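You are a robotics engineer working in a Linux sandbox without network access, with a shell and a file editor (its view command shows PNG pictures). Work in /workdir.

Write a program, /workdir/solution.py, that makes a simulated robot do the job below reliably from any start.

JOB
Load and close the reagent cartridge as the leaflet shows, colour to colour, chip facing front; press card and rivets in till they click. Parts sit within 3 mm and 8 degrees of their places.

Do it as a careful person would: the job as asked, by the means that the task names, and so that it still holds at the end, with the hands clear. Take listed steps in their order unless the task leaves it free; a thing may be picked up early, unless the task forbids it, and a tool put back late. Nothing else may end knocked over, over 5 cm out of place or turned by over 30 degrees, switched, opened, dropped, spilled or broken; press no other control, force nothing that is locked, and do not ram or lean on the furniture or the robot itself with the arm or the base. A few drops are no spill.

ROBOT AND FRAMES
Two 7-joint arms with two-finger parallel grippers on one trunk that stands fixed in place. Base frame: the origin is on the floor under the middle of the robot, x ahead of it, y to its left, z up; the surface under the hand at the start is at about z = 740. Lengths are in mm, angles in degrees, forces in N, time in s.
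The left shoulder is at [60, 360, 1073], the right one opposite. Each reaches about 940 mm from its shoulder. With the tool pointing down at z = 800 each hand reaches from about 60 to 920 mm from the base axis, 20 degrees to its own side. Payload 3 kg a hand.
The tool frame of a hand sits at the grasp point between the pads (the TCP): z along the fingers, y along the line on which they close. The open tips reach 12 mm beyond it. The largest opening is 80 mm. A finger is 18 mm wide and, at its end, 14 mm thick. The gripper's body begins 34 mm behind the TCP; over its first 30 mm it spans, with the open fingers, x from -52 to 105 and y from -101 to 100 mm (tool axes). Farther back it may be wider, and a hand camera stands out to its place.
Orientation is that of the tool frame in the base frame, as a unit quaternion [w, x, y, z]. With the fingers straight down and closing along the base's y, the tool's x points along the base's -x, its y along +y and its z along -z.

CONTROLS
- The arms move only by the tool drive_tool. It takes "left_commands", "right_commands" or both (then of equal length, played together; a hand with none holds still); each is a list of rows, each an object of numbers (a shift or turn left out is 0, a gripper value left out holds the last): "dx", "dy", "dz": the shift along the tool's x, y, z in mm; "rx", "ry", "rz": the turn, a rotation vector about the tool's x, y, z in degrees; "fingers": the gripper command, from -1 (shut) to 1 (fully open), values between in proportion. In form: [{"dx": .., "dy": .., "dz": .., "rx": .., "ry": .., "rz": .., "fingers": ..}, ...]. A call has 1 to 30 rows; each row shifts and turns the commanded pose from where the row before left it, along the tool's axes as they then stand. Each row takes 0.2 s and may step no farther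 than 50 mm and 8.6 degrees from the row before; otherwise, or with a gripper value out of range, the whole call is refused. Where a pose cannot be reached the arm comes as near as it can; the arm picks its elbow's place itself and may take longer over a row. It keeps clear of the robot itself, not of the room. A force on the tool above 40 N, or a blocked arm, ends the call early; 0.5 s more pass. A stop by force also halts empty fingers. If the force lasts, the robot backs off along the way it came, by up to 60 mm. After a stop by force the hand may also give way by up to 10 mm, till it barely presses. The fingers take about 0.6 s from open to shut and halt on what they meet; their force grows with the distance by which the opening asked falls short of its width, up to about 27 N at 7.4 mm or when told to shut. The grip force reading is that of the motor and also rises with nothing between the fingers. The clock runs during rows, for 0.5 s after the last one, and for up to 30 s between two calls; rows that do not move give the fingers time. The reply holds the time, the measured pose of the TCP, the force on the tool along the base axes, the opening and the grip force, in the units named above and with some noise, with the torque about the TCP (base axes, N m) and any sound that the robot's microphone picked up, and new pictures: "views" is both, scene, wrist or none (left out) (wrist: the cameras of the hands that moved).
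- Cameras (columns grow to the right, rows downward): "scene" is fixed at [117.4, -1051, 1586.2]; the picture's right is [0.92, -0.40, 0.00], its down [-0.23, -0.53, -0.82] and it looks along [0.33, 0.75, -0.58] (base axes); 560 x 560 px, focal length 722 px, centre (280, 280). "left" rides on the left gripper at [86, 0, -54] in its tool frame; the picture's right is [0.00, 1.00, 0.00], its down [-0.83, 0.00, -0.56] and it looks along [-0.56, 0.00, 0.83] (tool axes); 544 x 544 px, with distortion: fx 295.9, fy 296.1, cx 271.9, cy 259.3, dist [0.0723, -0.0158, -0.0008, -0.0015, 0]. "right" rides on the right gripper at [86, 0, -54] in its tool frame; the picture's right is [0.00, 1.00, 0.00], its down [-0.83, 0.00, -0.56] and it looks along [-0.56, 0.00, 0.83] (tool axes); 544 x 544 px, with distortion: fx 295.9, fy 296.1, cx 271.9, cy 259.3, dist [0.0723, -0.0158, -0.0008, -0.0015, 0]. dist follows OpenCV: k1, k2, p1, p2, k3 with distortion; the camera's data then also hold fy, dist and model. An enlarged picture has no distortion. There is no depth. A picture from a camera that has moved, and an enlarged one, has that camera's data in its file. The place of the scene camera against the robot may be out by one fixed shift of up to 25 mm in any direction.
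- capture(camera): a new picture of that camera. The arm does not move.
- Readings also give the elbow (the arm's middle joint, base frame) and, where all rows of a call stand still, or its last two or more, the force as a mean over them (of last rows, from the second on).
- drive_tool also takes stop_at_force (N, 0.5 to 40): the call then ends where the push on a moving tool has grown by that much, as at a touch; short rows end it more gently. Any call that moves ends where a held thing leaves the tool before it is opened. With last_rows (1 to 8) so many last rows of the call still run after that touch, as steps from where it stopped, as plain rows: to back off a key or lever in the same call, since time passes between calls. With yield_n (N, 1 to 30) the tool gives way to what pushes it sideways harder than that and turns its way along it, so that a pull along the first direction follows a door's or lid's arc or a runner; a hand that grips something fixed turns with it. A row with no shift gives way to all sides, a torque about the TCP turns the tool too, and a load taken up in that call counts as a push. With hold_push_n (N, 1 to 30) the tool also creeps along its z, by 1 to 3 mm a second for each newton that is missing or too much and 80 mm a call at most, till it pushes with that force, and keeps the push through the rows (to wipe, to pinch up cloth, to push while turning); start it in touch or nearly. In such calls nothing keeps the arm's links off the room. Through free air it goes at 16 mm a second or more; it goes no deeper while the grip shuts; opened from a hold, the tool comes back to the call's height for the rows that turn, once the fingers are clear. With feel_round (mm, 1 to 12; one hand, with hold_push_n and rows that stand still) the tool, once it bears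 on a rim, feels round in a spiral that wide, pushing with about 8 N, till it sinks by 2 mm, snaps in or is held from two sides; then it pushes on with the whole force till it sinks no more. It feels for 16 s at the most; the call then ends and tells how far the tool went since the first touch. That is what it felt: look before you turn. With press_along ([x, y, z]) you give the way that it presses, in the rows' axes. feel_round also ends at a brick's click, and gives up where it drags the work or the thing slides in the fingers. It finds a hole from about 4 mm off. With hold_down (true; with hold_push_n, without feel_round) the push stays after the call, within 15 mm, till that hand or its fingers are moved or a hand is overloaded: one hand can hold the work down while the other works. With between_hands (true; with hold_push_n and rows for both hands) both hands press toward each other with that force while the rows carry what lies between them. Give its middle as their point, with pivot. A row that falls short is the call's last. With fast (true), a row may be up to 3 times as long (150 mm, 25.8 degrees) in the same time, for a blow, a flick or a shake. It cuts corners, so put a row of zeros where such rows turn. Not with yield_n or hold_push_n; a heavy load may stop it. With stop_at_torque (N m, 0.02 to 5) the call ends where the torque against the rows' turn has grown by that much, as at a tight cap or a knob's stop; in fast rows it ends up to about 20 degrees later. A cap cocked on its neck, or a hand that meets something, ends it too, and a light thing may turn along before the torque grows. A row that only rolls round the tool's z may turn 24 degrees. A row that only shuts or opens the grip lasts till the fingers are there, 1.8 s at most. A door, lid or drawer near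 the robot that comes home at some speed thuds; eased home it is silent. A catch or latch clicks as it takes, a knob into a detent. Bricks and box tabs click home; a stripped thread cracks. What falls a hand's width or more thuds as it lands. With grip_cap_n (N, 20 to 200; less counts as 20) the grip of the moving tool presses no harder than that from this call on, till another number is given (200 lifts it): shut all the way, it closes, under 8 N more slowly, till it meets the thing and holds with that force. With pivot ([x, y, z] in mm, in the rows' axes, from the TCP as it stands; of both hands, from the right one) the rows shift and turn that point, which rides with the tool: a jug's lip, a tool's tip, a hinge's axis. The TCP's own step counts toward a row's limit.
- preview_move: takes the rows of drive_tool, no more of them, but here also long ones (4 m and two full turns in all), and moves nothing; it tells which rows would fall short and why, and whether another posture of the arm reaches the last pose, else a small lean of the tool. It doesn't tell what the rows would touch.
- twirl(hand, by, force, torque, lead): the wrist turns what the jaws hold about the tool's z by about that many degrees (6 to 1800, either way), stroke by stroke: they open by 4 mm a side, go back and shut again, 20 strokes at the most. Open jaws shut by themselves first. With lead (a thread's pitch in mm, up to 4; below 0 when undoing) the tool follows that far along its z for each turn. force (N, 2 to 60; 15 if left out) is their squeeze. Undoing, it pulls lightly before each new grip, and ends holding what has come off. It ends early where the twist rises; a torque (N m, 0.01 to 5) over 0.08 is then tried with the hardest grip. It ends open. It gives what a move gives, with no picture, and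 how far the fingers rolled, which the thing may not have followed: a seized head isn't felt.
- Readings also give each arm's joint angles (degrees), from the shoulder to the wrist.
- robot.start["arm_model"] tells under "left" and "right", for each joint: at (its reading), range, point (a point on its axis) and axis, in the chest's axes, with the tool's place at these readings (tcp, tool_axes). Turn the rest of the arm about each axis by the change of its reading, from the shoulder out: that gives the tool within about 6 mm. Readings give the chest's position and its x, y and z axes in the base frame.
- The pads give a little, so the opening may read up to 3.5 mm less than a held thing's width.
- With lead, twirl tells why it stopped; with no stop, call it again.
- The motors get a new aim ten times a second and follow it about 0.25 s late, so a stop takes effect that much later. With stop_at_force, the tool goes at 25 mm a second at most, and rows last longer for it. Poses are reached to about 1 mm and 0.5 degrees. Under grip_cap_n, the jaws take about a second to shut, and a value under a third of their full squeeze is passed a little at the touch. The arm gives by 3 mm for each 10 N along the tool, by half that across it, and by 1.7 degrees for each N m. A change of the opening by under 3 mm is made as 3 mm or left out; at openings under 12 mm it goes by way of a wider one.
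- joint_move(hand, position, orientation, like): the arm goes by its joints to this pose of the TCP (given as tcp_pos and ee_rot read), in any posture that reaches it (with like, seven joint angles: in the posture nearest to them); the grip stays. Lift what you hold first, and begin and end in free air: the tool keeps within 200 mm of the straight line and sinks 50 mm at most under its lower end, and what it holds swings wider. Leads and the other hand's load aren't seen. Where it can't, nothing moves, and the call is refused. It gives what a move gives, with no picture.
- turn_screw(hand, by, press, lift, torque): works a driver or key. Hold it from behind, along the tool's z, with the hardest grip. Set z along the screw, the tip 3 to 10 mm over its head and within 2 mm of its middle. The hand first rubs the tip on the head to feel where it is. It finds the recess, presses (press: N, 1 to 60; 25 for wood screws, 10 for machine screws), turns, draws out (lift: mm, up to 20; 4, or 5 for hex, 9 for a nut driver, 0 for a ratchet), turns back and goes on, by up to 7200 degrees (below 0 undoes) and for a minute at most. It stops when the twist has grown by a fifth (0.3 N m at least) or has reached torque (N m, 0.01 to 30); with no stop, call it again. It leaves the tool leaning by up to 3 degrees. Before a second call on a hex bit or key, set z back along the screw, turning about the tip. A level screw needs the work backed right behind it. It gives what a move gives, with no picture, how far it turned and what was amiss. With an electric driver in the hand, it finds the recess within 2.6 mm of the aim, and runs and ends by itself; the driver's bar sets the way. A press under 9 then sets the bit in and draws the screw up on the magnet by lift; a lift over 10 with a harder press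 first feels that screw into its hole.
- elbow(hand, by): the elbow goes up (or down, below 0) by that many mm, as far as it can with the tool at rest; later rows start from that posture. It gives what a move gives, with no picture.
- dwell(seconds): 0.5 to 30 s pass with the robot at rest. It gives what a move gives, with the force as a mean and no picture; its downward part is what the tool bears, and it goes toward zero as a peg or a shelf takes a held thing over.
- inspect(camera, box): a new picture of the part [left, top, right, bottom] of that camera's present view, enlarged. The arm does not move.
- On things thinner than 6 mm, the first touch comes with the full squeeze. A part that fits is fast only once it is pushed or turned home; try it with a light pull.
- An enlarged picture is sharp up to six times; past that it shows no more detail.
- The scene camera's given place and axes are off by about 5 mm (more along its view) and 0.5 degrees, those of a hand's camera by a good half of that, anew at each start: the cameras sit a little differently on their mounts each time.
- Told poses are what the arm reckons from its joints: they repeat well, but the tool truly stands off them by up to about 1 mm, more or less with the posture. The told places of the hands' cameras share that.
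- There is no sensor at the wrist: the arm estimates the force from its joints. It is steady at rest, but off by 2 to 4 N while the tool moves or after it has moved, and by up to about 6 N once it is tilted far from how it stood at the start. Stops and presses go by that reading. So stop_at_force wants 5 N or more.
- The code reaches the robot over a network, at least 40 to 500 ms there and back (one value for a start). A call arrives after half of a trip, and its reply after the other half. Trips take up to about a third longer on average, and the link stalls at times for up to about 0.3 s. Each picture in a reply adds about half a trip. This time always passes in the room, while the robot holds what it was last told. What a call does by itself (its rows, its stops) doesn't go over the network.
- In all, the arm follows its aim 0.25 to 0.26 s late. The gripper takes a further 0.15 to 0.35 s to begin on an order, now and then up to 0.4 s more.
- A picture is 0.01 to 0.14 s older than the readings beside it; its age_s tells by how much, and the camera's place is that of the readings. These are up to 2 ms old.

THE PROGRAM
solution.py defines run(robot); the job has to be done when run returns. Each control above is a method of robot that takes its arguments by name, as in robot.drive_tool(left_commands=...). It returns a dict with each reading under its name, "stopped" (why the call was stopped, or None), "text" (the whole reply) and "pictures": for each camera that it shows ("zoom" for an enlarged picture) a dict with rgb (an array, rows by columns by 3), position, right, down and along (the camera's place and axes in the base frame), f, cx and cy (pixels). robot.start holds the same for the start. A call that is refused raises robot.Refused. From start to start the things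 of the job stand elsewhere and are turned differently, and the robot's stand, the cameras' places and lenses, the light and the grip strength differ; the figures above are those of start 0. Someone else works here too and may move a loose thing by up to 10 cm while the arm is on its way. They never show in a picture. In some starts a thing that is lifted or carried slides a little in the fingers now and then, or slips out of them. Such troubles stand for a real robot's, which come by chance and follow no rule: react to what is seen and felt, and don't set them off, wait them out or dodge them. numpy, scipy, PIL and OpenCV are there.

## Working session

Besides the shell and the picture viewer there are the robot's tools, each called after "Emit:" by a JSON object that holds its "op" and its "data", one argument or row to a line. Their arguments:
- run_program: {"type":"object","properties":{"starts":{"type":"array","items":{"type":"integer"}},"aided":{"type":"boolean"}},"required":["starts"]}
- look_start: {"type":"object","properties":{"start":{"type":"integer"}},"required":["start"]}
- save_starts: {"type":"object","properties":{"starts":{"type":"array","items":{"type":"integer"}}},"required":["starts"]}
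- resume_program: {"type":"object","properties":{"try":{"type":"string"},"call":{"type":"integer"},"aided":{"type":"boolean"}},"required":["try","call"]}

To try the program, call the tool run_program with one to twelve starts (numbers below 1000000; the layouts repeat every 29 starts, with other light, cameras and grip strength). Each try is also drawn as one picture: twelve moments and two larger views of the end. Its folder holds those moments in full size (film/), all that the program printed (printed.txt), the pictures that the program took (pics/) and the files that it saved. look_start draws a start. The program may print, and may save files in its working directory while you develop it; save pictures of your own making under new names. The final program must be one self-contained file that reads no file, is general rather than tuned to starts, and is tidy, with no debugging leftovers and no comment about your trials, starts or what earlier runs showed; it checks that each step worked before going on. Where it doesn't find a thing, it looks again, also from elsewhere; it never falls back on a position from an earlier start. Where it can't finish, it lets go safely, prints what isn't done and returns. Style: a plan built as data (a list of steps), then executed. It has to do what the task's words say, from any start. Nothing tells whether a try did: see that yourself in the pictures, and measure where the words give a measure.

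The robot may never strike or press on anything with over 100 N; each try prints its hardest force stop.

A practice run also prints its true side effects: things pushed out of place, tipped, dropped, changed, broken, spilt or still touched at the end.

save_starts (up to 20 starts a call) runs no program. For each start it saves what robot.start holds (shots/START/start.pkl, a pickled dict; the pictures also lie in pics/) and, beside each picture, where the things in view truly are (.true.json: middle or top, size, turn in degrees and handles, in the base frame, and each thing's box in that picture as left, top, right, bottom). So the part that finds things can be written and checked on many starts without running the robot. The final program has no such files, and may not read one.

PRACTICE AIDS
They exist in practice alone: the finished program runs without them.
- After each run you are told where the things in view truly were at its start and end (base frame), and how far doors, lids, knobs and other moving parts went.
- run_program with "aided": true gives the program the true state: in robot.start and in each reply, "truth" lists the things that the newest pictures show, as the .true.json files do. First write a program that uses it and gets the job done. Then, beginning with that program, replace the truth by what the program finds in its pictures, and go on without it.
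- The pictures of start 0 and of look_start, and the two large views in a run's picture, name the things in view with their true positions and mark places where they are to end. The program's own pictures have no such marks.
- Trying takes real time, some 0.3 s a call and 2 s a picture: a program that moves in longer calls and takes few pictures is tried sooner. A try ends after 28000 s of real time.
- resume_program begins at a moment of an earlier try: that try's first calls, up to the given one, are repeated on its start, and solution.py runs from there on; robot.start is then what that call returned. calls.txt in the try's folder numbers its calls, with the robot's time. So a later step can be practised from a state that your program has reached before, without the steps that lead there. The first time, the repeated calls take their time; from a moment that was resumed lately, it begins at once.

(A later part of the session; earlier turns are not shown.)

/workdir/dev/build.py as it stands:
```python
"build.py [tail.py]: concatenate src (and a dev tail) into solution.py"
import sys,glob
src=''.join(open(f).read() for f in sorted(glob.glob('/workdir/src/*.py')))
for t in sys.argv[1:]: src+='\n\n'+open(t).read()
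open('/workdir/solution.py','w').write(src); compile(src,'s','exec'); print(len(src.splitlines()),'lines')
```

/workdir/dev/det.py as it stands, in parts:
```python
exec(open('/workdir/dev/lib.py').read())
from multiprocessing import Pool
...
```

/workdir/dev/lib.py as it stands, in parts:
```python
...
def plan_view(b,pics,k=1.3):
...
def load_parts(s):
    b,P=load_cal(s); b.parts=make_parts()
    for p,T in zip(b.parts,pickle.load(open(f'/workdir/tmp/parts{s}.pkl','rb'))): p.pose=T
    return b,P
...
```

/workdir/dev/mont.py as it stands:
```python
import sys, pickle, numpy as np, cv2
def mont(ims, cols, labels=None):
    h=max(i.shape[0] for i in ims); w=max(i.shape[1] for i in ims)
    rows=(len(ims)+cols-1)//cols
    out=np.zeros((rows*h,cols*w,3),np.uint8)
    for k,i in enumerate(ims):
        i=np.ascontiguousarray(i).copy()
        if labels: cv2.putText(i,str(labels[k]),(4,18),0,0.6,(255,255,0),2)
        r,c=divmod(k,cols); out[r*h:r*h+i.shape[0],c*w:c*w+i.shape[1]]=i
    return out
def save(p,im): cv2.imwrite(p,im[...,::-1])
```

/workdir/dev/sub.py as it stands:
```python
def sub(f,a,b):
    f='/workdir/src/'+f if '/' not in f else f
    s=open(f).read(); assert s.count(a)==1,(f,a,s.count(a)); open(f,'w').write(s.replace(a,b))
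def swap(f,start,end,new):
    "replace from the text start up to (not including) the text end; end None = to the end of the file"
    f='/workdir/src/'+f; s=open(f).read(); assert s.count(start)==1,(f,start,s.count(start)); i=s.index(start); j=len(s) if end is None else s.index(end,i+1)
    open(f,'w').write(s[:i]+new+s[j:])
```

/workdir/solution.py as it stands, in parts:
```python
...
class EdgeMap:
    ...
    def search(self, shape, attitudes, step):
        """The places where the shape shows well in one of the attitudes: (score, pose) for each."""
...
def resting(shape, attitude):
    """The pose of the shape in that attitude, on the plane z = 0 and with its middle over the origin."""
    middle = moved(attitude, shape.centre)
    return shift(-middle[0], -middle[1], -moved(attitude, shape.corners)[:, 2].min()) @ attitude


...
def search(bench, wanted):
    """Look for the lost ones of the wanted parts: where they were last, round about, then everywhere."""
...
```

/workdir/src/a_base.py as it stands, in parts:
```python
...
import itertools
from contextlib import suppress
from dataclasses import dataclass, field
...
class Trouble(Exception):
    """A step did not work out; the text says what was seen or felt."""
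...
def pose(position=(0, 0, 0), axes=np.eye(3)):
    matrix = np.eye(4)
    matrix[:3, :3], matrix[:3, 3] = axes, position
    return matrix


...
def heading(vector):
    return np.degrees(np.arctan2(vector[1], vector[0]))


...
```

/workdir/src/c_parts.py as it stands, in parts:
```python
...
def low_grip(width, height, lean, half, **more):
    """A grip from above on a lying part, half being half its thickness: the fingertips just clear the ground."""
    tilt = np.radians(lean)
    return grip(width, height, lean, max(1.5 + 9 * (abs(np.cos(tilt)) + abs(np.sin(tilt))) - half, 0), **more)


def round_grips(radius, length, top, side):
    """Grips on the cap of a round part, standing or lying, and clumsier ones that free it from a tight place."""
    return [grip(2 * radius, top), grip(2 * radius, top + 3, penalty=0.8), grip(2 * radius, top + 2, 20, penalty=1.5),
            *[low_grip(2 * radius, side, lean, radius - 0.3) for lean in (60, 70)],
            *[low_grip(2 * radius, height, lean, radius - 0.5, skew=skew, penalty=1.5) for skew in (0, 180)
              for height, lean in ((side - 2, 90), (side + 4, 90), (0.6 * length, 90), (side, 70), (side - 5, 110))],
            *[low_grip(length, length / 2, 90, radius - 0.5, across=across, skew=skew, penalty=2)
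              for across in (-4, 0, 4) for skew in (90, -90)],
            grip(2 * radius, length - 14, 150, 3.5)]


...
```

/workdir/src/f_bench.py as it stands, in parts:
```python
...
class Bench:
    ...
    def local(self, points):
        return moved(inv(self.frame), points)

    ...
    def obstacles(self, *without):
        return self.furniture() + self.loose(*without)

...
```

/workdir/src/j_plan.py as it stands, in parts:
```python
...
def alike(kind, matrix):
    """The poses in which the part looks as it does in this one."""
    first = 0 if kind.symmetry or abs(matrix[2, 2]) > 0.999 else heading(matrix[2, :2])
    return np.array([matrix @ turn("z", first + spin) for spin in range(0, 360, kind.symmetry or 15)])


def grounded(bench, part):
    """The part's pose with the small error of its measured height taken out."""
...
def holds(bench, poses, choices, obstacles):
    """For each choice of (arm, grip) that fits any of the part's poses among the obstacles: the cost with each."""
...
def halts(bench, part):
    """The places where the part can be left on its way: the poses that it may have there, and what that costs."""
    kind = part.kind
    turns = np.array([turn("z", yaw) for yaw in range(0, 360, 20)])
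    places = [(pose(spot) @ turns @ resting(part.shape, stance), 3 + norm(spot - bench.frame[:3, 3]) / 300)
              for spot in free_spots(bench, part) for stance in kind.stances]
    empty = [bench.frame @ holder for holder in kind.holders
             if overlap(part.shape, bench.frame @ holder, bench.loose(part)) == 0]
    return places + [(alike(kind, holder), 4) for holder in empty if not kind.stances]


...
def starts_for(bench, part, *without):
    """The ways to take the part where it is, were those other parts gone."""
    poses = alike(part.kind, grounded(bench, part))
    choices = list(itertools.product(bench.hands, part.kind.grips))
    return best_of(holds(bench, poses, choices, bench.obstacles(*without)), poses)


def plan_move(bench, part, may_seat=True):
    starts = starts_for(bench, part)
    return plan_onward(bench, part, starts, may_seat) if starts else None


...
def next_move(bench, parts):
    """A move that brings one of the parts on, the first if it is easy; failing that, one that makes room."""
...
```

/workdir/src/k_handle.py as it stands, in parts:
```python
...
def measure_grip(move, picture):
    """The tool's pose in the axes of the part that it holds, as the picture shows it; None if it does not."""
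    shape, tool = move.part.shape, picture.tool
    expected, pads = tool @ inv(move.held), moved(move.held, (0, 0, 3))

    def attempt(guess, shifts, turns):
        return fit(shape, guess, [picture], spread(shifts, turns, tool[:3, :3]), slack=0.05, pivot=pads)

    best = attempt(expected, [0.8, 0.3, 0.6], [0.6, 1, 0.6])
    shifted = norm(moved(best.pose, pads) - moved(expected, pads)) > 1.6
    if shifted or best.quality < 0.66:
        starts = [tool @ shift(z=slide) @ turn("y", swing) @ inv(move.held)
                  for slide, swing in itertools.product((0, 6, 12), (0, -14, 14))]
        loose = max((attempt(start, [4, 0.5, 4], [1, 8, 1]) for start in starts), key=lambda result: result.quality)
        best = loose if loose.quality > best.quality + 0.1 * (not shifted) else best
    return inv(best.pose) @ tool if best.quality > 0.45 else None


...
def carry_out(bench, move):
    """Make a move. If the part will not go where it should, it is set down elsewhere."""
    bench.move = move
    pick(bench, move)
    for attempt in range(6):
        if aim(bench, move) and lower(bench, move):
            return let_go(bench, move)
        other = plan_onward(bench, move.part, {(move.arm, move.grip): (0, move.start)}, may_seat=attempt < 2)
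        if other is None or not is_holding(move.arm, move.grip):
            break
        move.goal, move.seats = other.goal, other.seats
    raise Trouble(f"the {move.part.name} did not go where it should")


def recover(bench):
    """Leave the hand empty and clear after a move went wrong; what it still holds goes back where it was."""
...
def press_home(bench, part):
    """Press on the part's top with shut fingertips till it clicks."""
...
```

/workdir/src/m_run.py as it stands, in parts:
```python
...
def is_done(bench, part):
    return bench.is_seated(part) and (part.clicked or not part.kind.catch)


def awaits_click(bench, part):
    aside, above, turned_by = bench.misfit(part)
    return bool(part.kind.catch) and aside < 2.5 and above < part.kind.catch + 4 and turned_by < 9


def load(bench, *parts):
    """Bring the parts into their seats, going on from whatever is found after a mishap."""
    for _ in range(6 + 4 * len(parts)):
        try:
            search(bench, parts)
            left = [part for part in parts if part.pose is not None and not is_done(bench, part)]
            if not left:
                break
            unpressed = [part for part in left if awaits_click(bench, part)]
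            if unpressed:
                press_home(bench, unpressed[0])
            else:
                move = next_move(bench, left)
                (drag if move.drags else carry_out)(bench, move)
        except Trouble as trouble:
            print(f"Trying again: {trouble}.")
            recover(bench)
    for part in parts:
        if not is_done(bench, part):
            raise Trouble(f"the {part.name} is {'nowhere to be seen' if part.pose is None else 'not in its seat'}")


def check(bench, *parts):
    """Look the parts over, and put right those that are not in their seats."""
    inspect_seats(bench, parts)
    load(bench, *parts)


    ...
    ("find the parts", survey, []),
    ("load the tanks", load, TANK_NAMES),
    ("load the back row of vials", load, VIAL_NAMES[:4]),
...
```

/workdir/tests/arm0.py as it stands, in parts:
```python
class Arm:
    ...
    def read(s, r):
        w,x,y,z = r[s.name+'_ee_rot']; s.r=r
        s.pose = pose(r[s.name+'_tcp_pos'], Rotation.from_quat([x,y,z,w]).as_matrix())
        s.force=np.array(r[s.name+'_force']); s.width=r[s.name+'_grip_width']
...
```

```bash
cd /workdir && ls && ls runs | wc -l && ls -la runs/*/log.pkl 2>/dev/null | head -20; ls tmp | head -50; grep -c _safe tests/trace.py; sed -n 60,90p dev/lib.py; ls shots | wc -l; ls shots/20
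```

```text
dev
pics
runs
shots
solution.py
src
start0
tests
tmp
35
-rw-r--r-- 1 agent agent 31231646 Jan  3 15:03 runs/012_start0/log.pkl
-rw-r--r-- 1 agent agent 31231654 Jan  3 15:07 runs/013_start1/log.pkl
-rw-r--r-- 1 agent agent 28559024 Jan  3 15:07 runs/013_start11/log.pkl
-rw-r--r-- 1 agent agent 31231655 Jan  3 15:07 runs/013_start14/log.pkl
-rw-r--r-- 1 agent agent 28559025 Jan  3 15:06 runs/013_start16/log.pkl
-rw-r--r-- 1 agent agent 31231660 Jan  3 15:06 runs/013_start18/log.pkl
-rw-r--r-- 1 agent agent 31231665 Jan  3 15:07 runs/013_start2/log.pkl
-rw-r--r-- 1 agent agent 31231656 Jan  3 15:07 runs/013_start20/log.pkl
-rw-r--r-- 1 agent agent 31231651 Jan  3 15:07 runs/013_start23/log.pkl
-rw-r--r-- 1 agent agent 28559030 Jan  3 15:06 runs/013_start28/log.pkl
-rw-r--r-- 1 agent agent 29449905 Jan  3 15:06 runs/013_start4/log.pkl
-rw-r--r-- 1 agent agent 31231660 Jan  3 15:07 runs/013_start5/log.pkl
-rw-r--r-- 1 agent agent 28559030 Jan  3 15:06 runs/013_start8/log.pkl
a.png
b.png
cal0.pkl
cal1.pkl
cal11.pkl
cal14.pkl
cal16.pkl
cal18.pkl
cal2.pkl
cal20.pkl
cal23.pkl
cal28.pkl
cal4.pkl
cal5.pkl
cal8.pkl
cand0.pkl
cand1.pkl
cand11.pkl
cand14.pkl
cand16.pkl
cand18.pkl
cand2.pkl
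cand20.pkl
cand23.pkl
cand28.pkl
cand4.pkl
cand5.pkl
cand8.pkl
k.py
m0.png
m1.png
m2.png
o1.py
o2.py
o3.py
o4.py
o5.py
o6.py
p.py
pads.pkl
par.pkl
par2.pkl
parts0.pkl
parts1.pkl
parts11.pkl
parts14.pkl
parts16.pkl
parts18.pkl
parts2.pkl
parts20.pkl
3
def load_parts(s):
    b,P=load_cal(s); b.parts=make_parts()
    for p,T in zip(b.parts,pickle.load(open(f'/workdir/tmp/parts{s}.pkl','rb'))): p.pose=T
    return b,P
def load_fits(run):
    d=glob.glob(f'/workdir/runs/{run}')[0]; out=[]
    with open(d+'/fits.pkl','rb') as f:
        while True:
            try: out.append(pickle.load(f))
            except EOFError: break
    return out
def repic(q):
    p=Picture.__new__(Picture); p.rgb=cv2.imdecode(q['rgb'],1); p.arm=None; p.told=q['cam']; p.f=q['f']; p.middle=q['middle']; p.size=np.array(p.rgb.shape[1::-1]); p.tool=q['tool']; p.opening=q['opening']; p.fingers=fingers(p.tool,p.opening); return p
def fit_view(e,size=480,k=0):
    p=repic(e['pics'][k]); sh=globals()[e['shape']]; oth=[Solid(c,None,a) for c,a in e['others']]
    im=show(p,[(p.outline(sh,e['pose'],oth)[0],(255,0,0))],k=size/p.size[0]); cv2.putText(im,'%d %s'%(e['n'],e['ctx']),(4,16),0,.5,(255,255,0),1); return im
29
pics
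start.pkl
```

```bash
cd /workdir && cat > tmp/q.py <<'E'
exec(open('/workdir/dev/lib.py').read())
b,P=load_parts(20); p=max(b.parts[14:],key=lambda p:b.local(p.middle)[1]); print(p.name,b.local(p.middle),(inv(b.frame)@p.pose)[:3,2],b.local(b.leaflet[:3,3]),heading((inv(b.frame)@b.leaflet)[:3,0]))
print('empty',[(a.name,p.kind.grips.index(g),round(c,1)) for (a,g),(c,_) in starts_for(b,p).items()])
for q in b.parts[:14]: q.pose=b.frame@q.seat
G={(h,l,s):low_grip(16.8,h,l,7.9,skew=s) for h in (17,20,23,26) for l in (70,80,85,90,95,100,105,110,120,130) for s in (0,180)}
poses=alike(p.kind,grounded(b,p)); f=holds(b,poses,list(itertools.product(b.hands,G.values())),b.obstacles())
print([(a.name[0],k,round(f[a,g].min(),1)) for k,g in G.items() for a in b.hands if (a,g) in f])
pics=[x for v in P.values() for x in v]
save(plan_view(b,pics[-24:],1.0))
E
python3 tmp/q.py; sed -n 1,12p dev/mont.py
```

```text
front right rivet [-81.79 117.64   0.14] [ 0.17 -0.99 -0.  ] [-92.77 157.38  -7.37] -4.476951257658512
empty [('left', 5, np.float64(1.2)), ('left', 6, np.float64(1.1)), ('left', 7, np.float64(1.2)), ('left', 22, np.float64(2.5))]
[('l', (23, 100, 0), np.float64(3.4)), ('l', (26, 100, 0), np.float64(2.8))]
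import sys, pickle, numpy as np, cv2
def mont(ims, cols, labels=None):
    h=max(i.shape[0] for i in ims); w=max(i.shape[1] for i in ims)
    rows=(len(ims)+cols-1)//cols
    out=np.zeros((rows*h,cols*w,3),np.uint8)
    for k,i in enumerate(ims):
        i=np.ascontiguousarray(i).copy()
        if labels: cv2.putText(i,str(labels[k]),(4,18),0,0.6,(255,255,0),2)
        r,c=divmod(k,cols); out[r*h:r*h+i.shape[0],c*w:c*w+i.shape[1]]=i
    return out
def save(p,im): cv2.imwrite(p,im[...,::-1])Traceback (most recent call last):
  File "/workdir/tmp/q.py", line 9, in <module>
    save(plan_view(b,pics[-24:],1.0))
    ~~~~^^^^^^^^^^^^^^^^^^^^^^^^^^^^^
TypeError: save() missing 1 required positional argument: 'im'
```

```bash
cd /workdir && python3 - <<'E'
exec(open('/workdir/dev/sub.py').read())
sub('a_base.py',"from contextlib import suppress","from contextlib import contextmanager, suppress")
sub('c_parts.py',"""              for height, lean in ((side - 2, 90), (side + 4, 90), (0.6 * length, 90), (side, 70), (side - 5, 110))],""",
"""              for height, lean in ((side - 2, 90), (side + 4, 90), (0.6 * length, 90), (side, 70), (side + 2, 100),
                                   (side - 5, 110))],""")
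sub('j_plan.py',"""    places = [(pose(spot) @ turns @ resting(part.shape, stance), 3 + norm(spot - bench.frame[:3, 3]) / 300)
""","""    places = [(pose(spot) @ turns @ resting(part.shape, stance),
               3 + norm(spot - bench.frame[:3, 3]) / 300 + 2 * (stance[2, 2] < -0.1))
""")
swap('m_run.py',"def load(bench","def check(",'''@contextmanager
def attempt(bench):
    """After a mishap, say what it was and leave the hand ready to go on."""
    try:
        yield
    except Trouble as trouble:
        print(f"Trying again: {trouble}.")
        recover(bench)


def clear_back(bench):
    """Bring forward what lies behind the cartridge, while a hand can still reach over it."""
    for part in bench.parts:
        with attempt(bench):
            if part.pose is not None and abs(bench.local(part.middle)[0]) < 130 and bench.local(part.middle)[1] > 55:
                move = plan_move(bench, part, may_seat=False)
                if move:
                    carry_out(bench, move)


def load(bench, *parts):
    """Bring the parts into their seats, going on from whatever is found after a mishap."""
    for _ in range(6 + 4 * len(parts)):
        with attempt(bench):
            search(bench, parts)
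            left = [part for part in parts if part.pose is not None and not is_done(bench, part)]
            if not left:
                break
            unpressed = [part for part in left if awaits_click(bench, part)]
            if unpressed:
                press_home(bench, unpressed[0])
            else:
                move = next_move(bench, left)
                (drag if move.drags else carry_out)(bench, move)
    for part in parts:
        if not is_done(bench, part):
            raise Trouble(f"the {part.name} is {'nowhere to be seen' if part.pose is None else 'not in its seat'}")


''')
sub('m_run.py',"""    ("load the tanks",""","""    ("clear the space behind the cartridge", clear_back, []),
    ("load the tanks",""")
sub('k_handle.py',"""    def attempt(guess, shifts, turns):""","""    def fitted(guess, shifts, turns):""")
sub('k_handle.py',"best = attempt(expected","best = fitted(expected")
sub('k_handle.py',"max((attempt(start","max((fitted(start")
sub('k_handle.py',"for attempt in range(6):","for count in range(6):")
sub('k_handle.py',"may_seat=attempt < 2","may_seat=count < 2")
E
python3 dev/build.py tests/trace.py && python3 -m pyflakes solution.py 2>&1 | head; OMP_NUM_THREADS=1 OPENBLAS_NUM_THREADS=1 python3 dev/plan.py 20 14 | cut -c1-900
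```

```text
1964 lines
python3.13: No module named pyflakes
20 (3s) front right rivet l c10.2 w16 l100 p1.5 t10>10 [  65. -148.]; front left rivet r c3.2 w0 l91 p0.0 t0>0 [-260. -238.]
14 (15s) cream tank l c20.7 w56 l90 p1.5 t1>0 [-241.  -27.]; back left rivet l c9.7 w6 l90 p2.5 t0>0 [ 108. -171.]; back right rivet r c23.5 w16 l150 p0.0 t30>45 [  48. -162.]
```

Emit:
{"op": "run_program", "data": {
  "starts": [0,1,2,14]
}}

```text
start 0: the program ran to its end; ended at 1084 s after 482 calls; force stops 0; side effects: none; picture: runs/016_start0/film.png
truly, at the start (base frame, mm): red reagent vial middle [669.0, -470.0, 767.0], turned 48.0 degrees; orange reagent vial middle [765.0, -281.0, 775.0], turned 89.0 degrees; yellow reagent vial middle [757.0, -241.0, 775.0], turned -107.0 degrees; green reagent vial middle [622.0, -427.0, 767.0], turned 28.0 degrees; blue reagent vial middle [619.0, -256.0, 777.0], turned -85.0 degrees; purple reagent vial middle [773.0, -355.0, 775.0], turned -177.0 degrees; pink reagent vial middle [706.0, -376.0, 775.0], turned 171.0 degrees; brown reagent vial middle [701.0, -254.0, 775.0], turned -88.0 degrees; teal buffer tank middle [475.0, 349.0, 767.0], turned 70.0 degrees; black buffer tank middle [666.0, 170.0, 775.0], turned 180.0 degrees; cream buffer tank middle [555.0, 316.0, 767.0], turned -3.0 degrees; white pooled library tube middle [586.0, 105.0, 772.0], turned -85.0 degrees; cartridge cover middle [556.0, -79.0, 760.0], turned -85.0 degrees; green chip card middle [578.0, 189.0, 766.0], turned -85.0 degrees; push rivet middle [491.0, 273.0, 748.0], turned 101.0 degrees; push rivet middle [653.0, 337.0, 749.0], turned 31.0 degrees
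truly, at the end (base frame, mm): red reagent vial middle [726.0, -75.0, 780.0], turned 39.0 degrees; orange reagent vial middle [729.0, -103.0, 780.0], turned -133.0 degrees; yellow reagent vial middle [731.0, -131.0, 780.0], turned 2.0 degrees; green reagent vial middle [734.0, -159.0, 780.0], turned 85.0 degrees; blue reagent vial middle [672.0, -80.0, 780.0], turned 66.0 degrees; purple reagent vial middle [675.0, -108.0, 780.0], turned -130.0 degrees; pink reagent vial middle [678.0, -136.0, 780.0], turned -103.0 degrees; brown reagent vial middle [680.0, -163.0, 780.0], turned -66.0 degrees; teal buffer tank middle [703.0, 30.0, 780.0], turned -85.0 degrees; black buffer tank middle [707.0, -4.0, 780.0], turned -85.0 degrees; cream buffer tank middle [710.0, -38.0, 780.0], turned -84.0 degrees; white pooled library tube middle [654.0, 19.0, 785.0], turned -53.0 degrees; cartridge cover middle [699.0, -65.0, 821.0], turned -85.0 degrees; green chip card middle [657.0, -27.0, 786.0], turned -85.0 degrees; push rivet middle [737.0, -183.0, 813.0], turned 39.0 degrees; push rivet middle [647.0, 52.0, 813.0], turned -80.0 degrees
Done: find the cartridge.
Done: find the parts.
Done: clear the space behind the cartridge.
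Done: load the tanks.
Done: load the back row of vials.
Done: load the front row of vials.
Done: press in the card and load the tube.
Done: check the load.
Done: put on the cover.
Done: press in the rivets.
Done: check the cover and the rivets.
Done: take the hands away.

start 1: the program ran to its end; ended at 1373 s after 602 calls; force stops 0; side effects: none; picture: runs/016_start1/film.png
truly, at the start (base frame, mm): red reagent vial middle [587.0, -434.0, 767.0], turned -107.0 degrees; orange reagent vial middle [668.0, -287.0, 775.0], turned 115.0 degrees; yellow reagent vial middle [741.0, -258.0, 775.0], turned 163.0 degrees; green reagent vial middle [651.0, -389.0, 775.0], turned -165.0 degrees; blue reagent vial middle [576.0, -239.0, 777.0], turned -95.0 degrees; purple reagent vial middle [656.0, -437.0, 767.0], turned 28.0 degrees; pink reagent vial middle [514.0, -442.0, 767.0], turned -49.0 degrees; brown reagent vial middle [614.0, -284.0, 777.0], turned -95.0 degrees; teal buffer tank middle [751.0, 256.0, 775.0], turned -127.0 degrees; black buffer tank middle [784.0, 99.0, 775.0], turned -9.0 degrees; cream buffer tank middle [598.0, 316.0, 754.0], turned 94.0 degrees; white pooled library tube middle [606.0, 122.0, 772.0], turned -95.0 degrees; cartridge cover middle [545.0, -54.0, 760.0], turned -95.0 degrees; green chip card middle [613.0, 207.0, 766.0], turned -95.0 degrees; push rivet middle [639.0, 212.0, 756.0], turned -63.0 degrees; push rivet middle [570.0, 223.0, 756.0], turned -37.0 degrees
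truly, at the end (base frame, mm): red reagent vial middle [672.0, -5.0, 784.0], turned -120.0 degrees; orange reagent vial middle [664.0, -32.0, 784.0], turned -141.0 degrees; yellow reagent vial middle [655.0, -59.0, 783.0], turned -96.0 degrees; green reagent vial middle [647.0, -86.0, 783.0], turned -74.0 degrees; blue reagent vial middle [620.0, 11.0, 788.0], turned -6.0 degrees; purple reagent vial middle [612.0, -16.0, 787.0], turned 61.0 degrees; pink reagent vial middle [604.0, -43.0, 786.0], turned -6.0 degrees; brown reagent vial middle [596.0, -70.0, 786.0], turned -96.0 degrees; teal buffer tank middle [691.0, 99.0, 788.0], turned -107.0 degrees; black buffer tank middle [681.0, 67.0, 787.0], turned -107.0 degrees; cream buffer tank middle [671.0, 35.0, 786.0], turned -107.0 degrees; white pooled library tube middle [751.0, 229.0, 771.0], turned -53.0 degrees; cartridge cover middle [545.0, -54.0, 760.0], turned -95.0 degrees; green chip card middle [626.0, 65.0, 795.0], turned -107.0 degrees; push rivet middle [639.0, 210.0, 757.0], turned -91.0 degrees; push rivet middle [570.0, 223.0, 757.0], turned -37.0 degrees
Done: find the cartridge.
Done: find the parts.
Done: clear the space behind the cartridge.
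Trying again: the left hand did not get to its place (stopped in row 1 (left hand): the held thing left the tool; the commanded pose is now the measured one).
Done: load the tanks.
Done: load the back row of vials.
Done: load the front row of vials.
Trying again: the left hand did not get to its place (stopped in row 7 (left hand): the held thing left the tool; the commanded pose is now the measured one).
Trying again: the fingers met something on their way to the library tube.
Trying again: the left hand did not get to its place (stopped in row 15 (left hand): the held thing left the tool; the commanded pose is now the measured one).
Stopped: the chip card is not in its seat. Not done: press in the card and load the tube; check the load; put on the cover; press in the rivets; check the cover and the rivets; take the hands away.

start 2: the program ran to its end; ended at 1113 s after 542 calls; force stops 0; side effects: none; picture: runs/016_start2/film.png
truly, at the start (base frame, mm): red reagent vial middle [506.0, -491.0, 767.0], turned 13.0 degrees; orange reagent vial middle [664.0, -347.0, 775.0], turned 99.0 degrees; yellow reagent vial middle [712.0, -299.0, 775.0], turned 148.0 degrees; green reagent vial middle [577.0, -496.0, 748.0], turned -9.0 degrees; blue reagent vial middle [580.0, -310.0, 777.0], turned -91.0 degrees; purple reagent vial middle [670.0, -425.0, 775.0], turned -123.0 degrees; pink reagent vial middle [609.0, -527.0, 748.0], turned 45.0 degrees; brown reagent vial middle [725.0, -351.0, 775.0], turned -102.0 degrees; teal buffer tank middle [532.0, 310.0, 767.0], turned -165.0 degrees; black buffer tank middle [758.0, 66.0, 775.0], turned 170.0 degrees; cream buffer tank middle [686.0, 125.0, 775.0], turned 175.0 degrees;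 white pooled library tube middle [566.0, 50.0, 770.0], turned -20.0 degrees; cartridge cover middle [538.0, -127.0, 760.0], turned -91.0 degrees; green chip card middle [591.0, 137.0, 766.0], turned -91.0 degrees; push rivet middle [731.0, 244.0, 749.0], turned -12.0 degrees; push rivet middle [559.0, 119.0, 756.0], turned 19.0 degrees
truly, at the end (base frame, mm): red reagent vial middle [707.0, -142.0, 780.0], turned 111.0 degrees; orange reagent vial middle [706.0, -171.0, 780.0], turned -28.0 degrees; yellow reagent vial middle [706.0, -198.0, 780.0], turned -143.0 degrees; green reagent vial middle [705.0, -226.0, 780.0], turned 72.0 degrees; blue reagent vial middle [653.0, -141.0, 780.0], turned 89.0 degrees; purple reagent vial middle [652.0, -169.0, 780.0], turned 103.0 degrees; pink reagent vial middle [651.0, -197.0, 780.0], turned 151.0 degrees; brown reagent vial middle [650.0, -225.0, 780.0], turned -18.0 degrees; teal buffer tank middle [697.0, -36.0, 780.0], turned -91.0 degrees; black buffer tank middle [696.0, -70.0, 780.0], turned 88.0 degrees; cream buffer tank middle [695.0, -104.0, 780.0], turned -92.0 degrees; white pooled library tube middle [647.0, -41.0, 785.0], turned 145.0 degrees; cartridge cover middle [681.0, -130.0, 821.0], turned -92.0 degrees; green chip card middle [643.0, -87.0, 786.0], turned -91.0 degrees; push rivet middle [724.0, -10.0, 813.0], turned 100.0 degrees; push rivet middle [649.0, -250.0, 813.0], turned -77.0 degrees
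Done: find the cartridge.
Done: find the parts.
Done: clear the space behind the cartridge.
Trying again: the teal tank does not show where it should be.
Done: load the tanks.
Done: load the back row of vials.
Done: load the front row of vials.
Done: press in the card and load the tube.
Done: check the load.
Done: put on the cover.
Done: press in the rivets.
Done: check the cover and the rivets.
Done: take the hands away.

start 14: the program ran to its end; ended at 1524 s after 627 calls; force stops 0; side effects: none; picture: runs/016_start14/film.png
truly, at the start (base frame, mm): red reagent vial middle [589.0, -370.0, 767.0], turned 35.0 degrees; orange reagent vial middle [716.0, -238.0, 775.0], turned -120.0 degrees; yellow reagent vial middle [785.0, -202.0, 775.0], turned -83.0 degrees; green reagent vial middle [694.0, -409.0, 767.0], turned -94.0 degrees; blue reagent vial middle [623.0, -190.0, 777.0], turned -87.0 degrees; purple reagent vial middle [635.0, -357.0, 767.0], turned -174.0 degrees; pink reagent vial middle [768.0, -370.0, 748.0], turned -170.0 degrees; brown reagent vial middle [727.0, -177.0, 775.0], turned 150.0 degrees; teal buffer tank middle [670.0, 381.0, 754.0], turned -162.0 degrees; black buffer tank middle [772.0, 222.0, 775.0], turned -75.0 degrees; cream buffer tank middle [755.0, 376.0, 754.0], turned 62.0 degrees; white pooled library tube middle [608.0, 171.0, 772.0], turned -87.0 degrees; cartridge cover middle [569.0, -11.0, 760.0], turned -87.0 degrees; green chip card middle [604.0, 256.0, 766.0], turned -87.0 degrees; push rivet middle [546.0, 372.0, 748.0], turned -175.0 degrees; push rivet middle [560.0, 289.0, 757.0], turned 124.0 degrees
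truly, at the end (base frame, mm): red reagent vial middle [581.0, -365.0, 768.0], turned 35.0 degrees; orange reagent vial middle [716.0, -238.0, 775.0], turned -120.0 degrees; yellow reagent vial middle [785.0, -202.0, 775.0], turned -83.0 degrees; green reagent vial middle [694.0, -409.0, 767.0], turned -94.0 degrees; blue reagent vial middle [623.0, -190.0, 777.0], turned -87.0 degrees; purple reagent vial middle [635.0, -357.0, 767.0], turned -174.0 degrees; pink reagent vial middle [768.0, -370.0, 748.0], turned -170.0 degrees; brown reagent vial middle [727.0, -177.0, 775.0], turned 150.0 degrees; teal buffer tank middle [720.0, 90.0, 780.0], turned -87.0 degrees; black buffer tank middle [722.0, 57.0, 780.0], turned -88.0 degrees; cream buffer tank middle [724.0, 22.0, 780.0], turned 93.0 degrees; white pooled library tube middle [608.0, 171.0, 772.0], turned -87.0 degrees; cartridge cover middle [569.0, -11.0, 760.0], turned -87.0 degrees; green chip card middle [604.0, 256.0, 766.0], turned -87.0 degrees; push rivet middle [546.0, 372.0, 748.0], turned -175.0 degrees; push rivet middle [560.0, 289.0, 757.0], turned 124.0 degrees
Done: find the cartridge.
Done: find the parts.
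Done: clear the space behind the cartridge.
Done: load the tanks.
Trying again: the right arm cannot change its posture.
Trying again: the right arm cannot change its posture.
Trying again: the right arm cannot change its posture.
Trying again: the right arm cannot change its posture.
Trying again: the right arm cannot change its posture.
Trying again: the right arm cannot change its posture.
Trying again: the right arm cannot change its posture.
Trying again: the right arm cannot change its posture.
Trying again: the right arm cannot change its posture.
Trying again: the right arm cannot change its posture.
Trying again: the right arm cannot change its posture.
Trying again: the right arm cannot change its posture.
Trying again: the right arm cannot change its posture.
Trying again: the right arm cannot change its posture.
Trying again: the right arm cannot change its posture.
Trying again: the right arm cannot change its posture.
Trying again: the right arm cannot change its posture.
Trying again: the right arm cannot change its posture.
Trying again: the right arm cannot change its posture.
Trying again: the right arm cannot change its posture.
Trying again: the right arm cannot change its posture.
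Trying again: the right arm cannot change its posture.
Stopped: the red vial is nowhere to be seen. Not done: load the back row of vials; load the front row of vials; press in the card and load the tube; check the load; put on the cover; press in the rivets; check the cover and the rivets; take the hands away.
```

```bash
cd /workdir; grep -n "MOVE\|TROUBLE\|DRAG\|PRESS\|find_parts" runs/016_start1/trace.txt | cut -c1-210 | head -60
```

```text
4:  72 find_parts 24 pics; [] doubt ['chip card']
6:  76 MOVE teal tank left c0.8 grip 0 tilt 0 0 from [-326.3   36.5    0.1] t0.2 SEAT (277s)
13:  91 MOVE black tank left c0.8 grip 0 tilt 0 0 from [-172.8   84.     0. ] t0.2 SEAT (329s)
20: 106 MOVE cream tank left c5.2 grip 2 tilt 31 60 from [-345.6 -116.9    6.9] t90.9 to [-279.9   20.     0.2] t0.0 (384s)
24: 125 find_parts 2 pics; [('cream tank', '[-279.2   18.7   -1. ] t0.4')] doubt []
25: 125 MOVE cream tank left c0.9 grip 0 tilt 0 0 from [-279.2   18.7    0.2] t0.4 SEAT (459s)
28: 133 aim TROUBLE the left hand did not get to its place (stopped in row 1 (left hand): the held thing left the tool; the commanded pose is now the measured one)
29: 133 carry_out TROUBLE the left hand did not get to its place (stopped in row 1 (left hand): the held thing left the tool; the commanded pose is now the measured one)
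31: 141 find_parts 2 pics; [('cream tank', '[-279.6   18.7   -0.9] t0.4')] doubt []
32: 141 MOVE cream tank left c0.9 grip 0 tilt 0 0 from [-279.6   18.7    0.2] t0.4 SEAT (509s)
39: 156 MOVE red vial right c1.0 grip 0 tilt 0 0 from [375.9 -67.8  -8. ] t0.0 SEAT (572s)
46: 172 MOVE orange vial right c0.6 grip 0 tilt 0 0 from [222.7   0.8   0. ] t0.2 SEAT (638s)
53: 187 MOVE yellow vial right c0.6 grip 0 tilt 0 0 from [187.9  70.7   0. ] t0.2 SEAT (696s)
60: 202 MOVE green vial right c0.6 grip 0 tilt 0 0 from [325.7  -7.8   0. ] t0.1 SEAT (758s)
67: 217 MOVE blue vial right c0.5 grip 0 tilt 0 0 from [181.2 -96.    2. ] t0.4 SEAT (817s)
74: 232 MOVE purple vial right c0.6 grip 0 tilt 0 0 from [372.8   1.2  -8. ] t0.0 SEAT (883s)
81: 247 MOVE pink vial right c0.6 grip 0 tilt 0 0 from [ 389.9 -139.8   -8. ] t0.1 SEAT (939s)
88: 262 MOVE brown vial right c0.6 grip 0 tilt 0 0 from [223.7 -53.4   2. ] t0.2 SEAT (1002s)
95: 277 MOVE chip card left c0.9 grip 0 tilt 1 0 from [-265.5  -96.2   -0. ] t0.7 SEAT (1057s)
107: 298 PRESS chip card
114: 310 PRESS chip card
121: 322 PRESS chip card
128: 334 PRESS chip card
135: 346 MOVE chip card left c0.7 grip 0 tilt 1 0 from [-43.6 -38.   28.9] t1.1 SEAT (1315s)
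144: 360 aim TROUBLE the left hand did not get to its place (stopped in row 7 (left hand): the held thing left the tool; the commanded pose is now the measured one)
145: 360 carry_out TROUBLE the left hand did not get to its place (stopped in row 7 (left hand): the held thing left the tool; the commanded pose is now the measured one)
146: 365 find_parts 2 pics; [('chip card', '[-118.4  -57.8   30.1] t177.9')] doubt ['chip card']
148: 369 MOVE library tube left c1.4 grip 0 tilt 1 0 from [-180.   -95.4    2. ] t1.1 SEAT (1413s)
151: 374 pick TROUBLE the fingers met something on their way to the library tube
152: 374 carry_out TROUBLE the fingers met something on their way to the library tube
153: 379 find_parts 2 pics; [('chip card', '[-160.8  -18.1    2.8] t90.4'), ('library tube', '[-180.2  -95.4    3.4] t0.9')] doubt ['chip card']
155: 383 MOVE library tube left c1.4 grip 0 tilt 1 0 from [-180.2  -95.4    2. ] t0.9 SEAT (1460s)
167: 409 find_parts 2 pics; [('library tube', '[-300.4   39.4    0.9] t0.2')] doubt []
168: 409 MOVE library tube left c1.5 grip 0 tilt 0 0 from [-300.4   39.4    0. ] t0.2 SEAT (1627s)
182: 437 find_parts 2 pics; [('library tube', '[-299.    39.6    0.6] t0.2')] doubt []
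183: 437 MOVE library tube left c1.5 grip 0 tilt 0 0 from [-299.    39.6    0. ] t0.2 SEAT (1792s)
200: 460 aim TROUBLE the left hand did not get to its place (stopped in row 15 (left hand): the held thing left the tool; the commanded pose is now the measured one)
201: 460 carry_out TROUBLE the left hand did not get to its place (stopped in row 15 (left hand): the held thing left the tool; the commanded pose is now the measured one)
202: 465 find_parts 2 pics; [('library tube', '[-297.7   41.8    0.8] t0.2')] doubt []
203: 465 MOVE library tube left c1.5 grip 0 tilt 0 0 from [-297.7   41.8    0. ] t0.2 SEAT (2051s)
223: 499 find_parts 2 pics; [('library tube', '[-298.5   40.4    0.7] t0.2')] doubt []
224: 499 MOVE library tube left c1.5 grip 0 tilt 0 0 from [-298.5   40.4    0. ] t0.2 SEAT (2327s)
246: 537 find_parts 2 pics; [('library tube', '[-303.9   36.7    0.9] t0.2')] doubt []
247: 537 MOVE library tube left c1.5 grip 0 tilt 0 0 from [-303.9   36.7    0. ] t0.2 SEAT (2684s)
261: 565 find_parts 2 pics; [('library tube', '[-300.    41.1    0.9] t0.2')] doubt []
262: 565 MOVE library tube left c1.5 grip 0 tilt 0 0 from [-300.    41.1    0. ] t0.2 SEAT (2869s)
282: 600 find_parts 2 pics; [('library tube', '[-299.6   38.4    0.2] t0.2')] doubt []
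```

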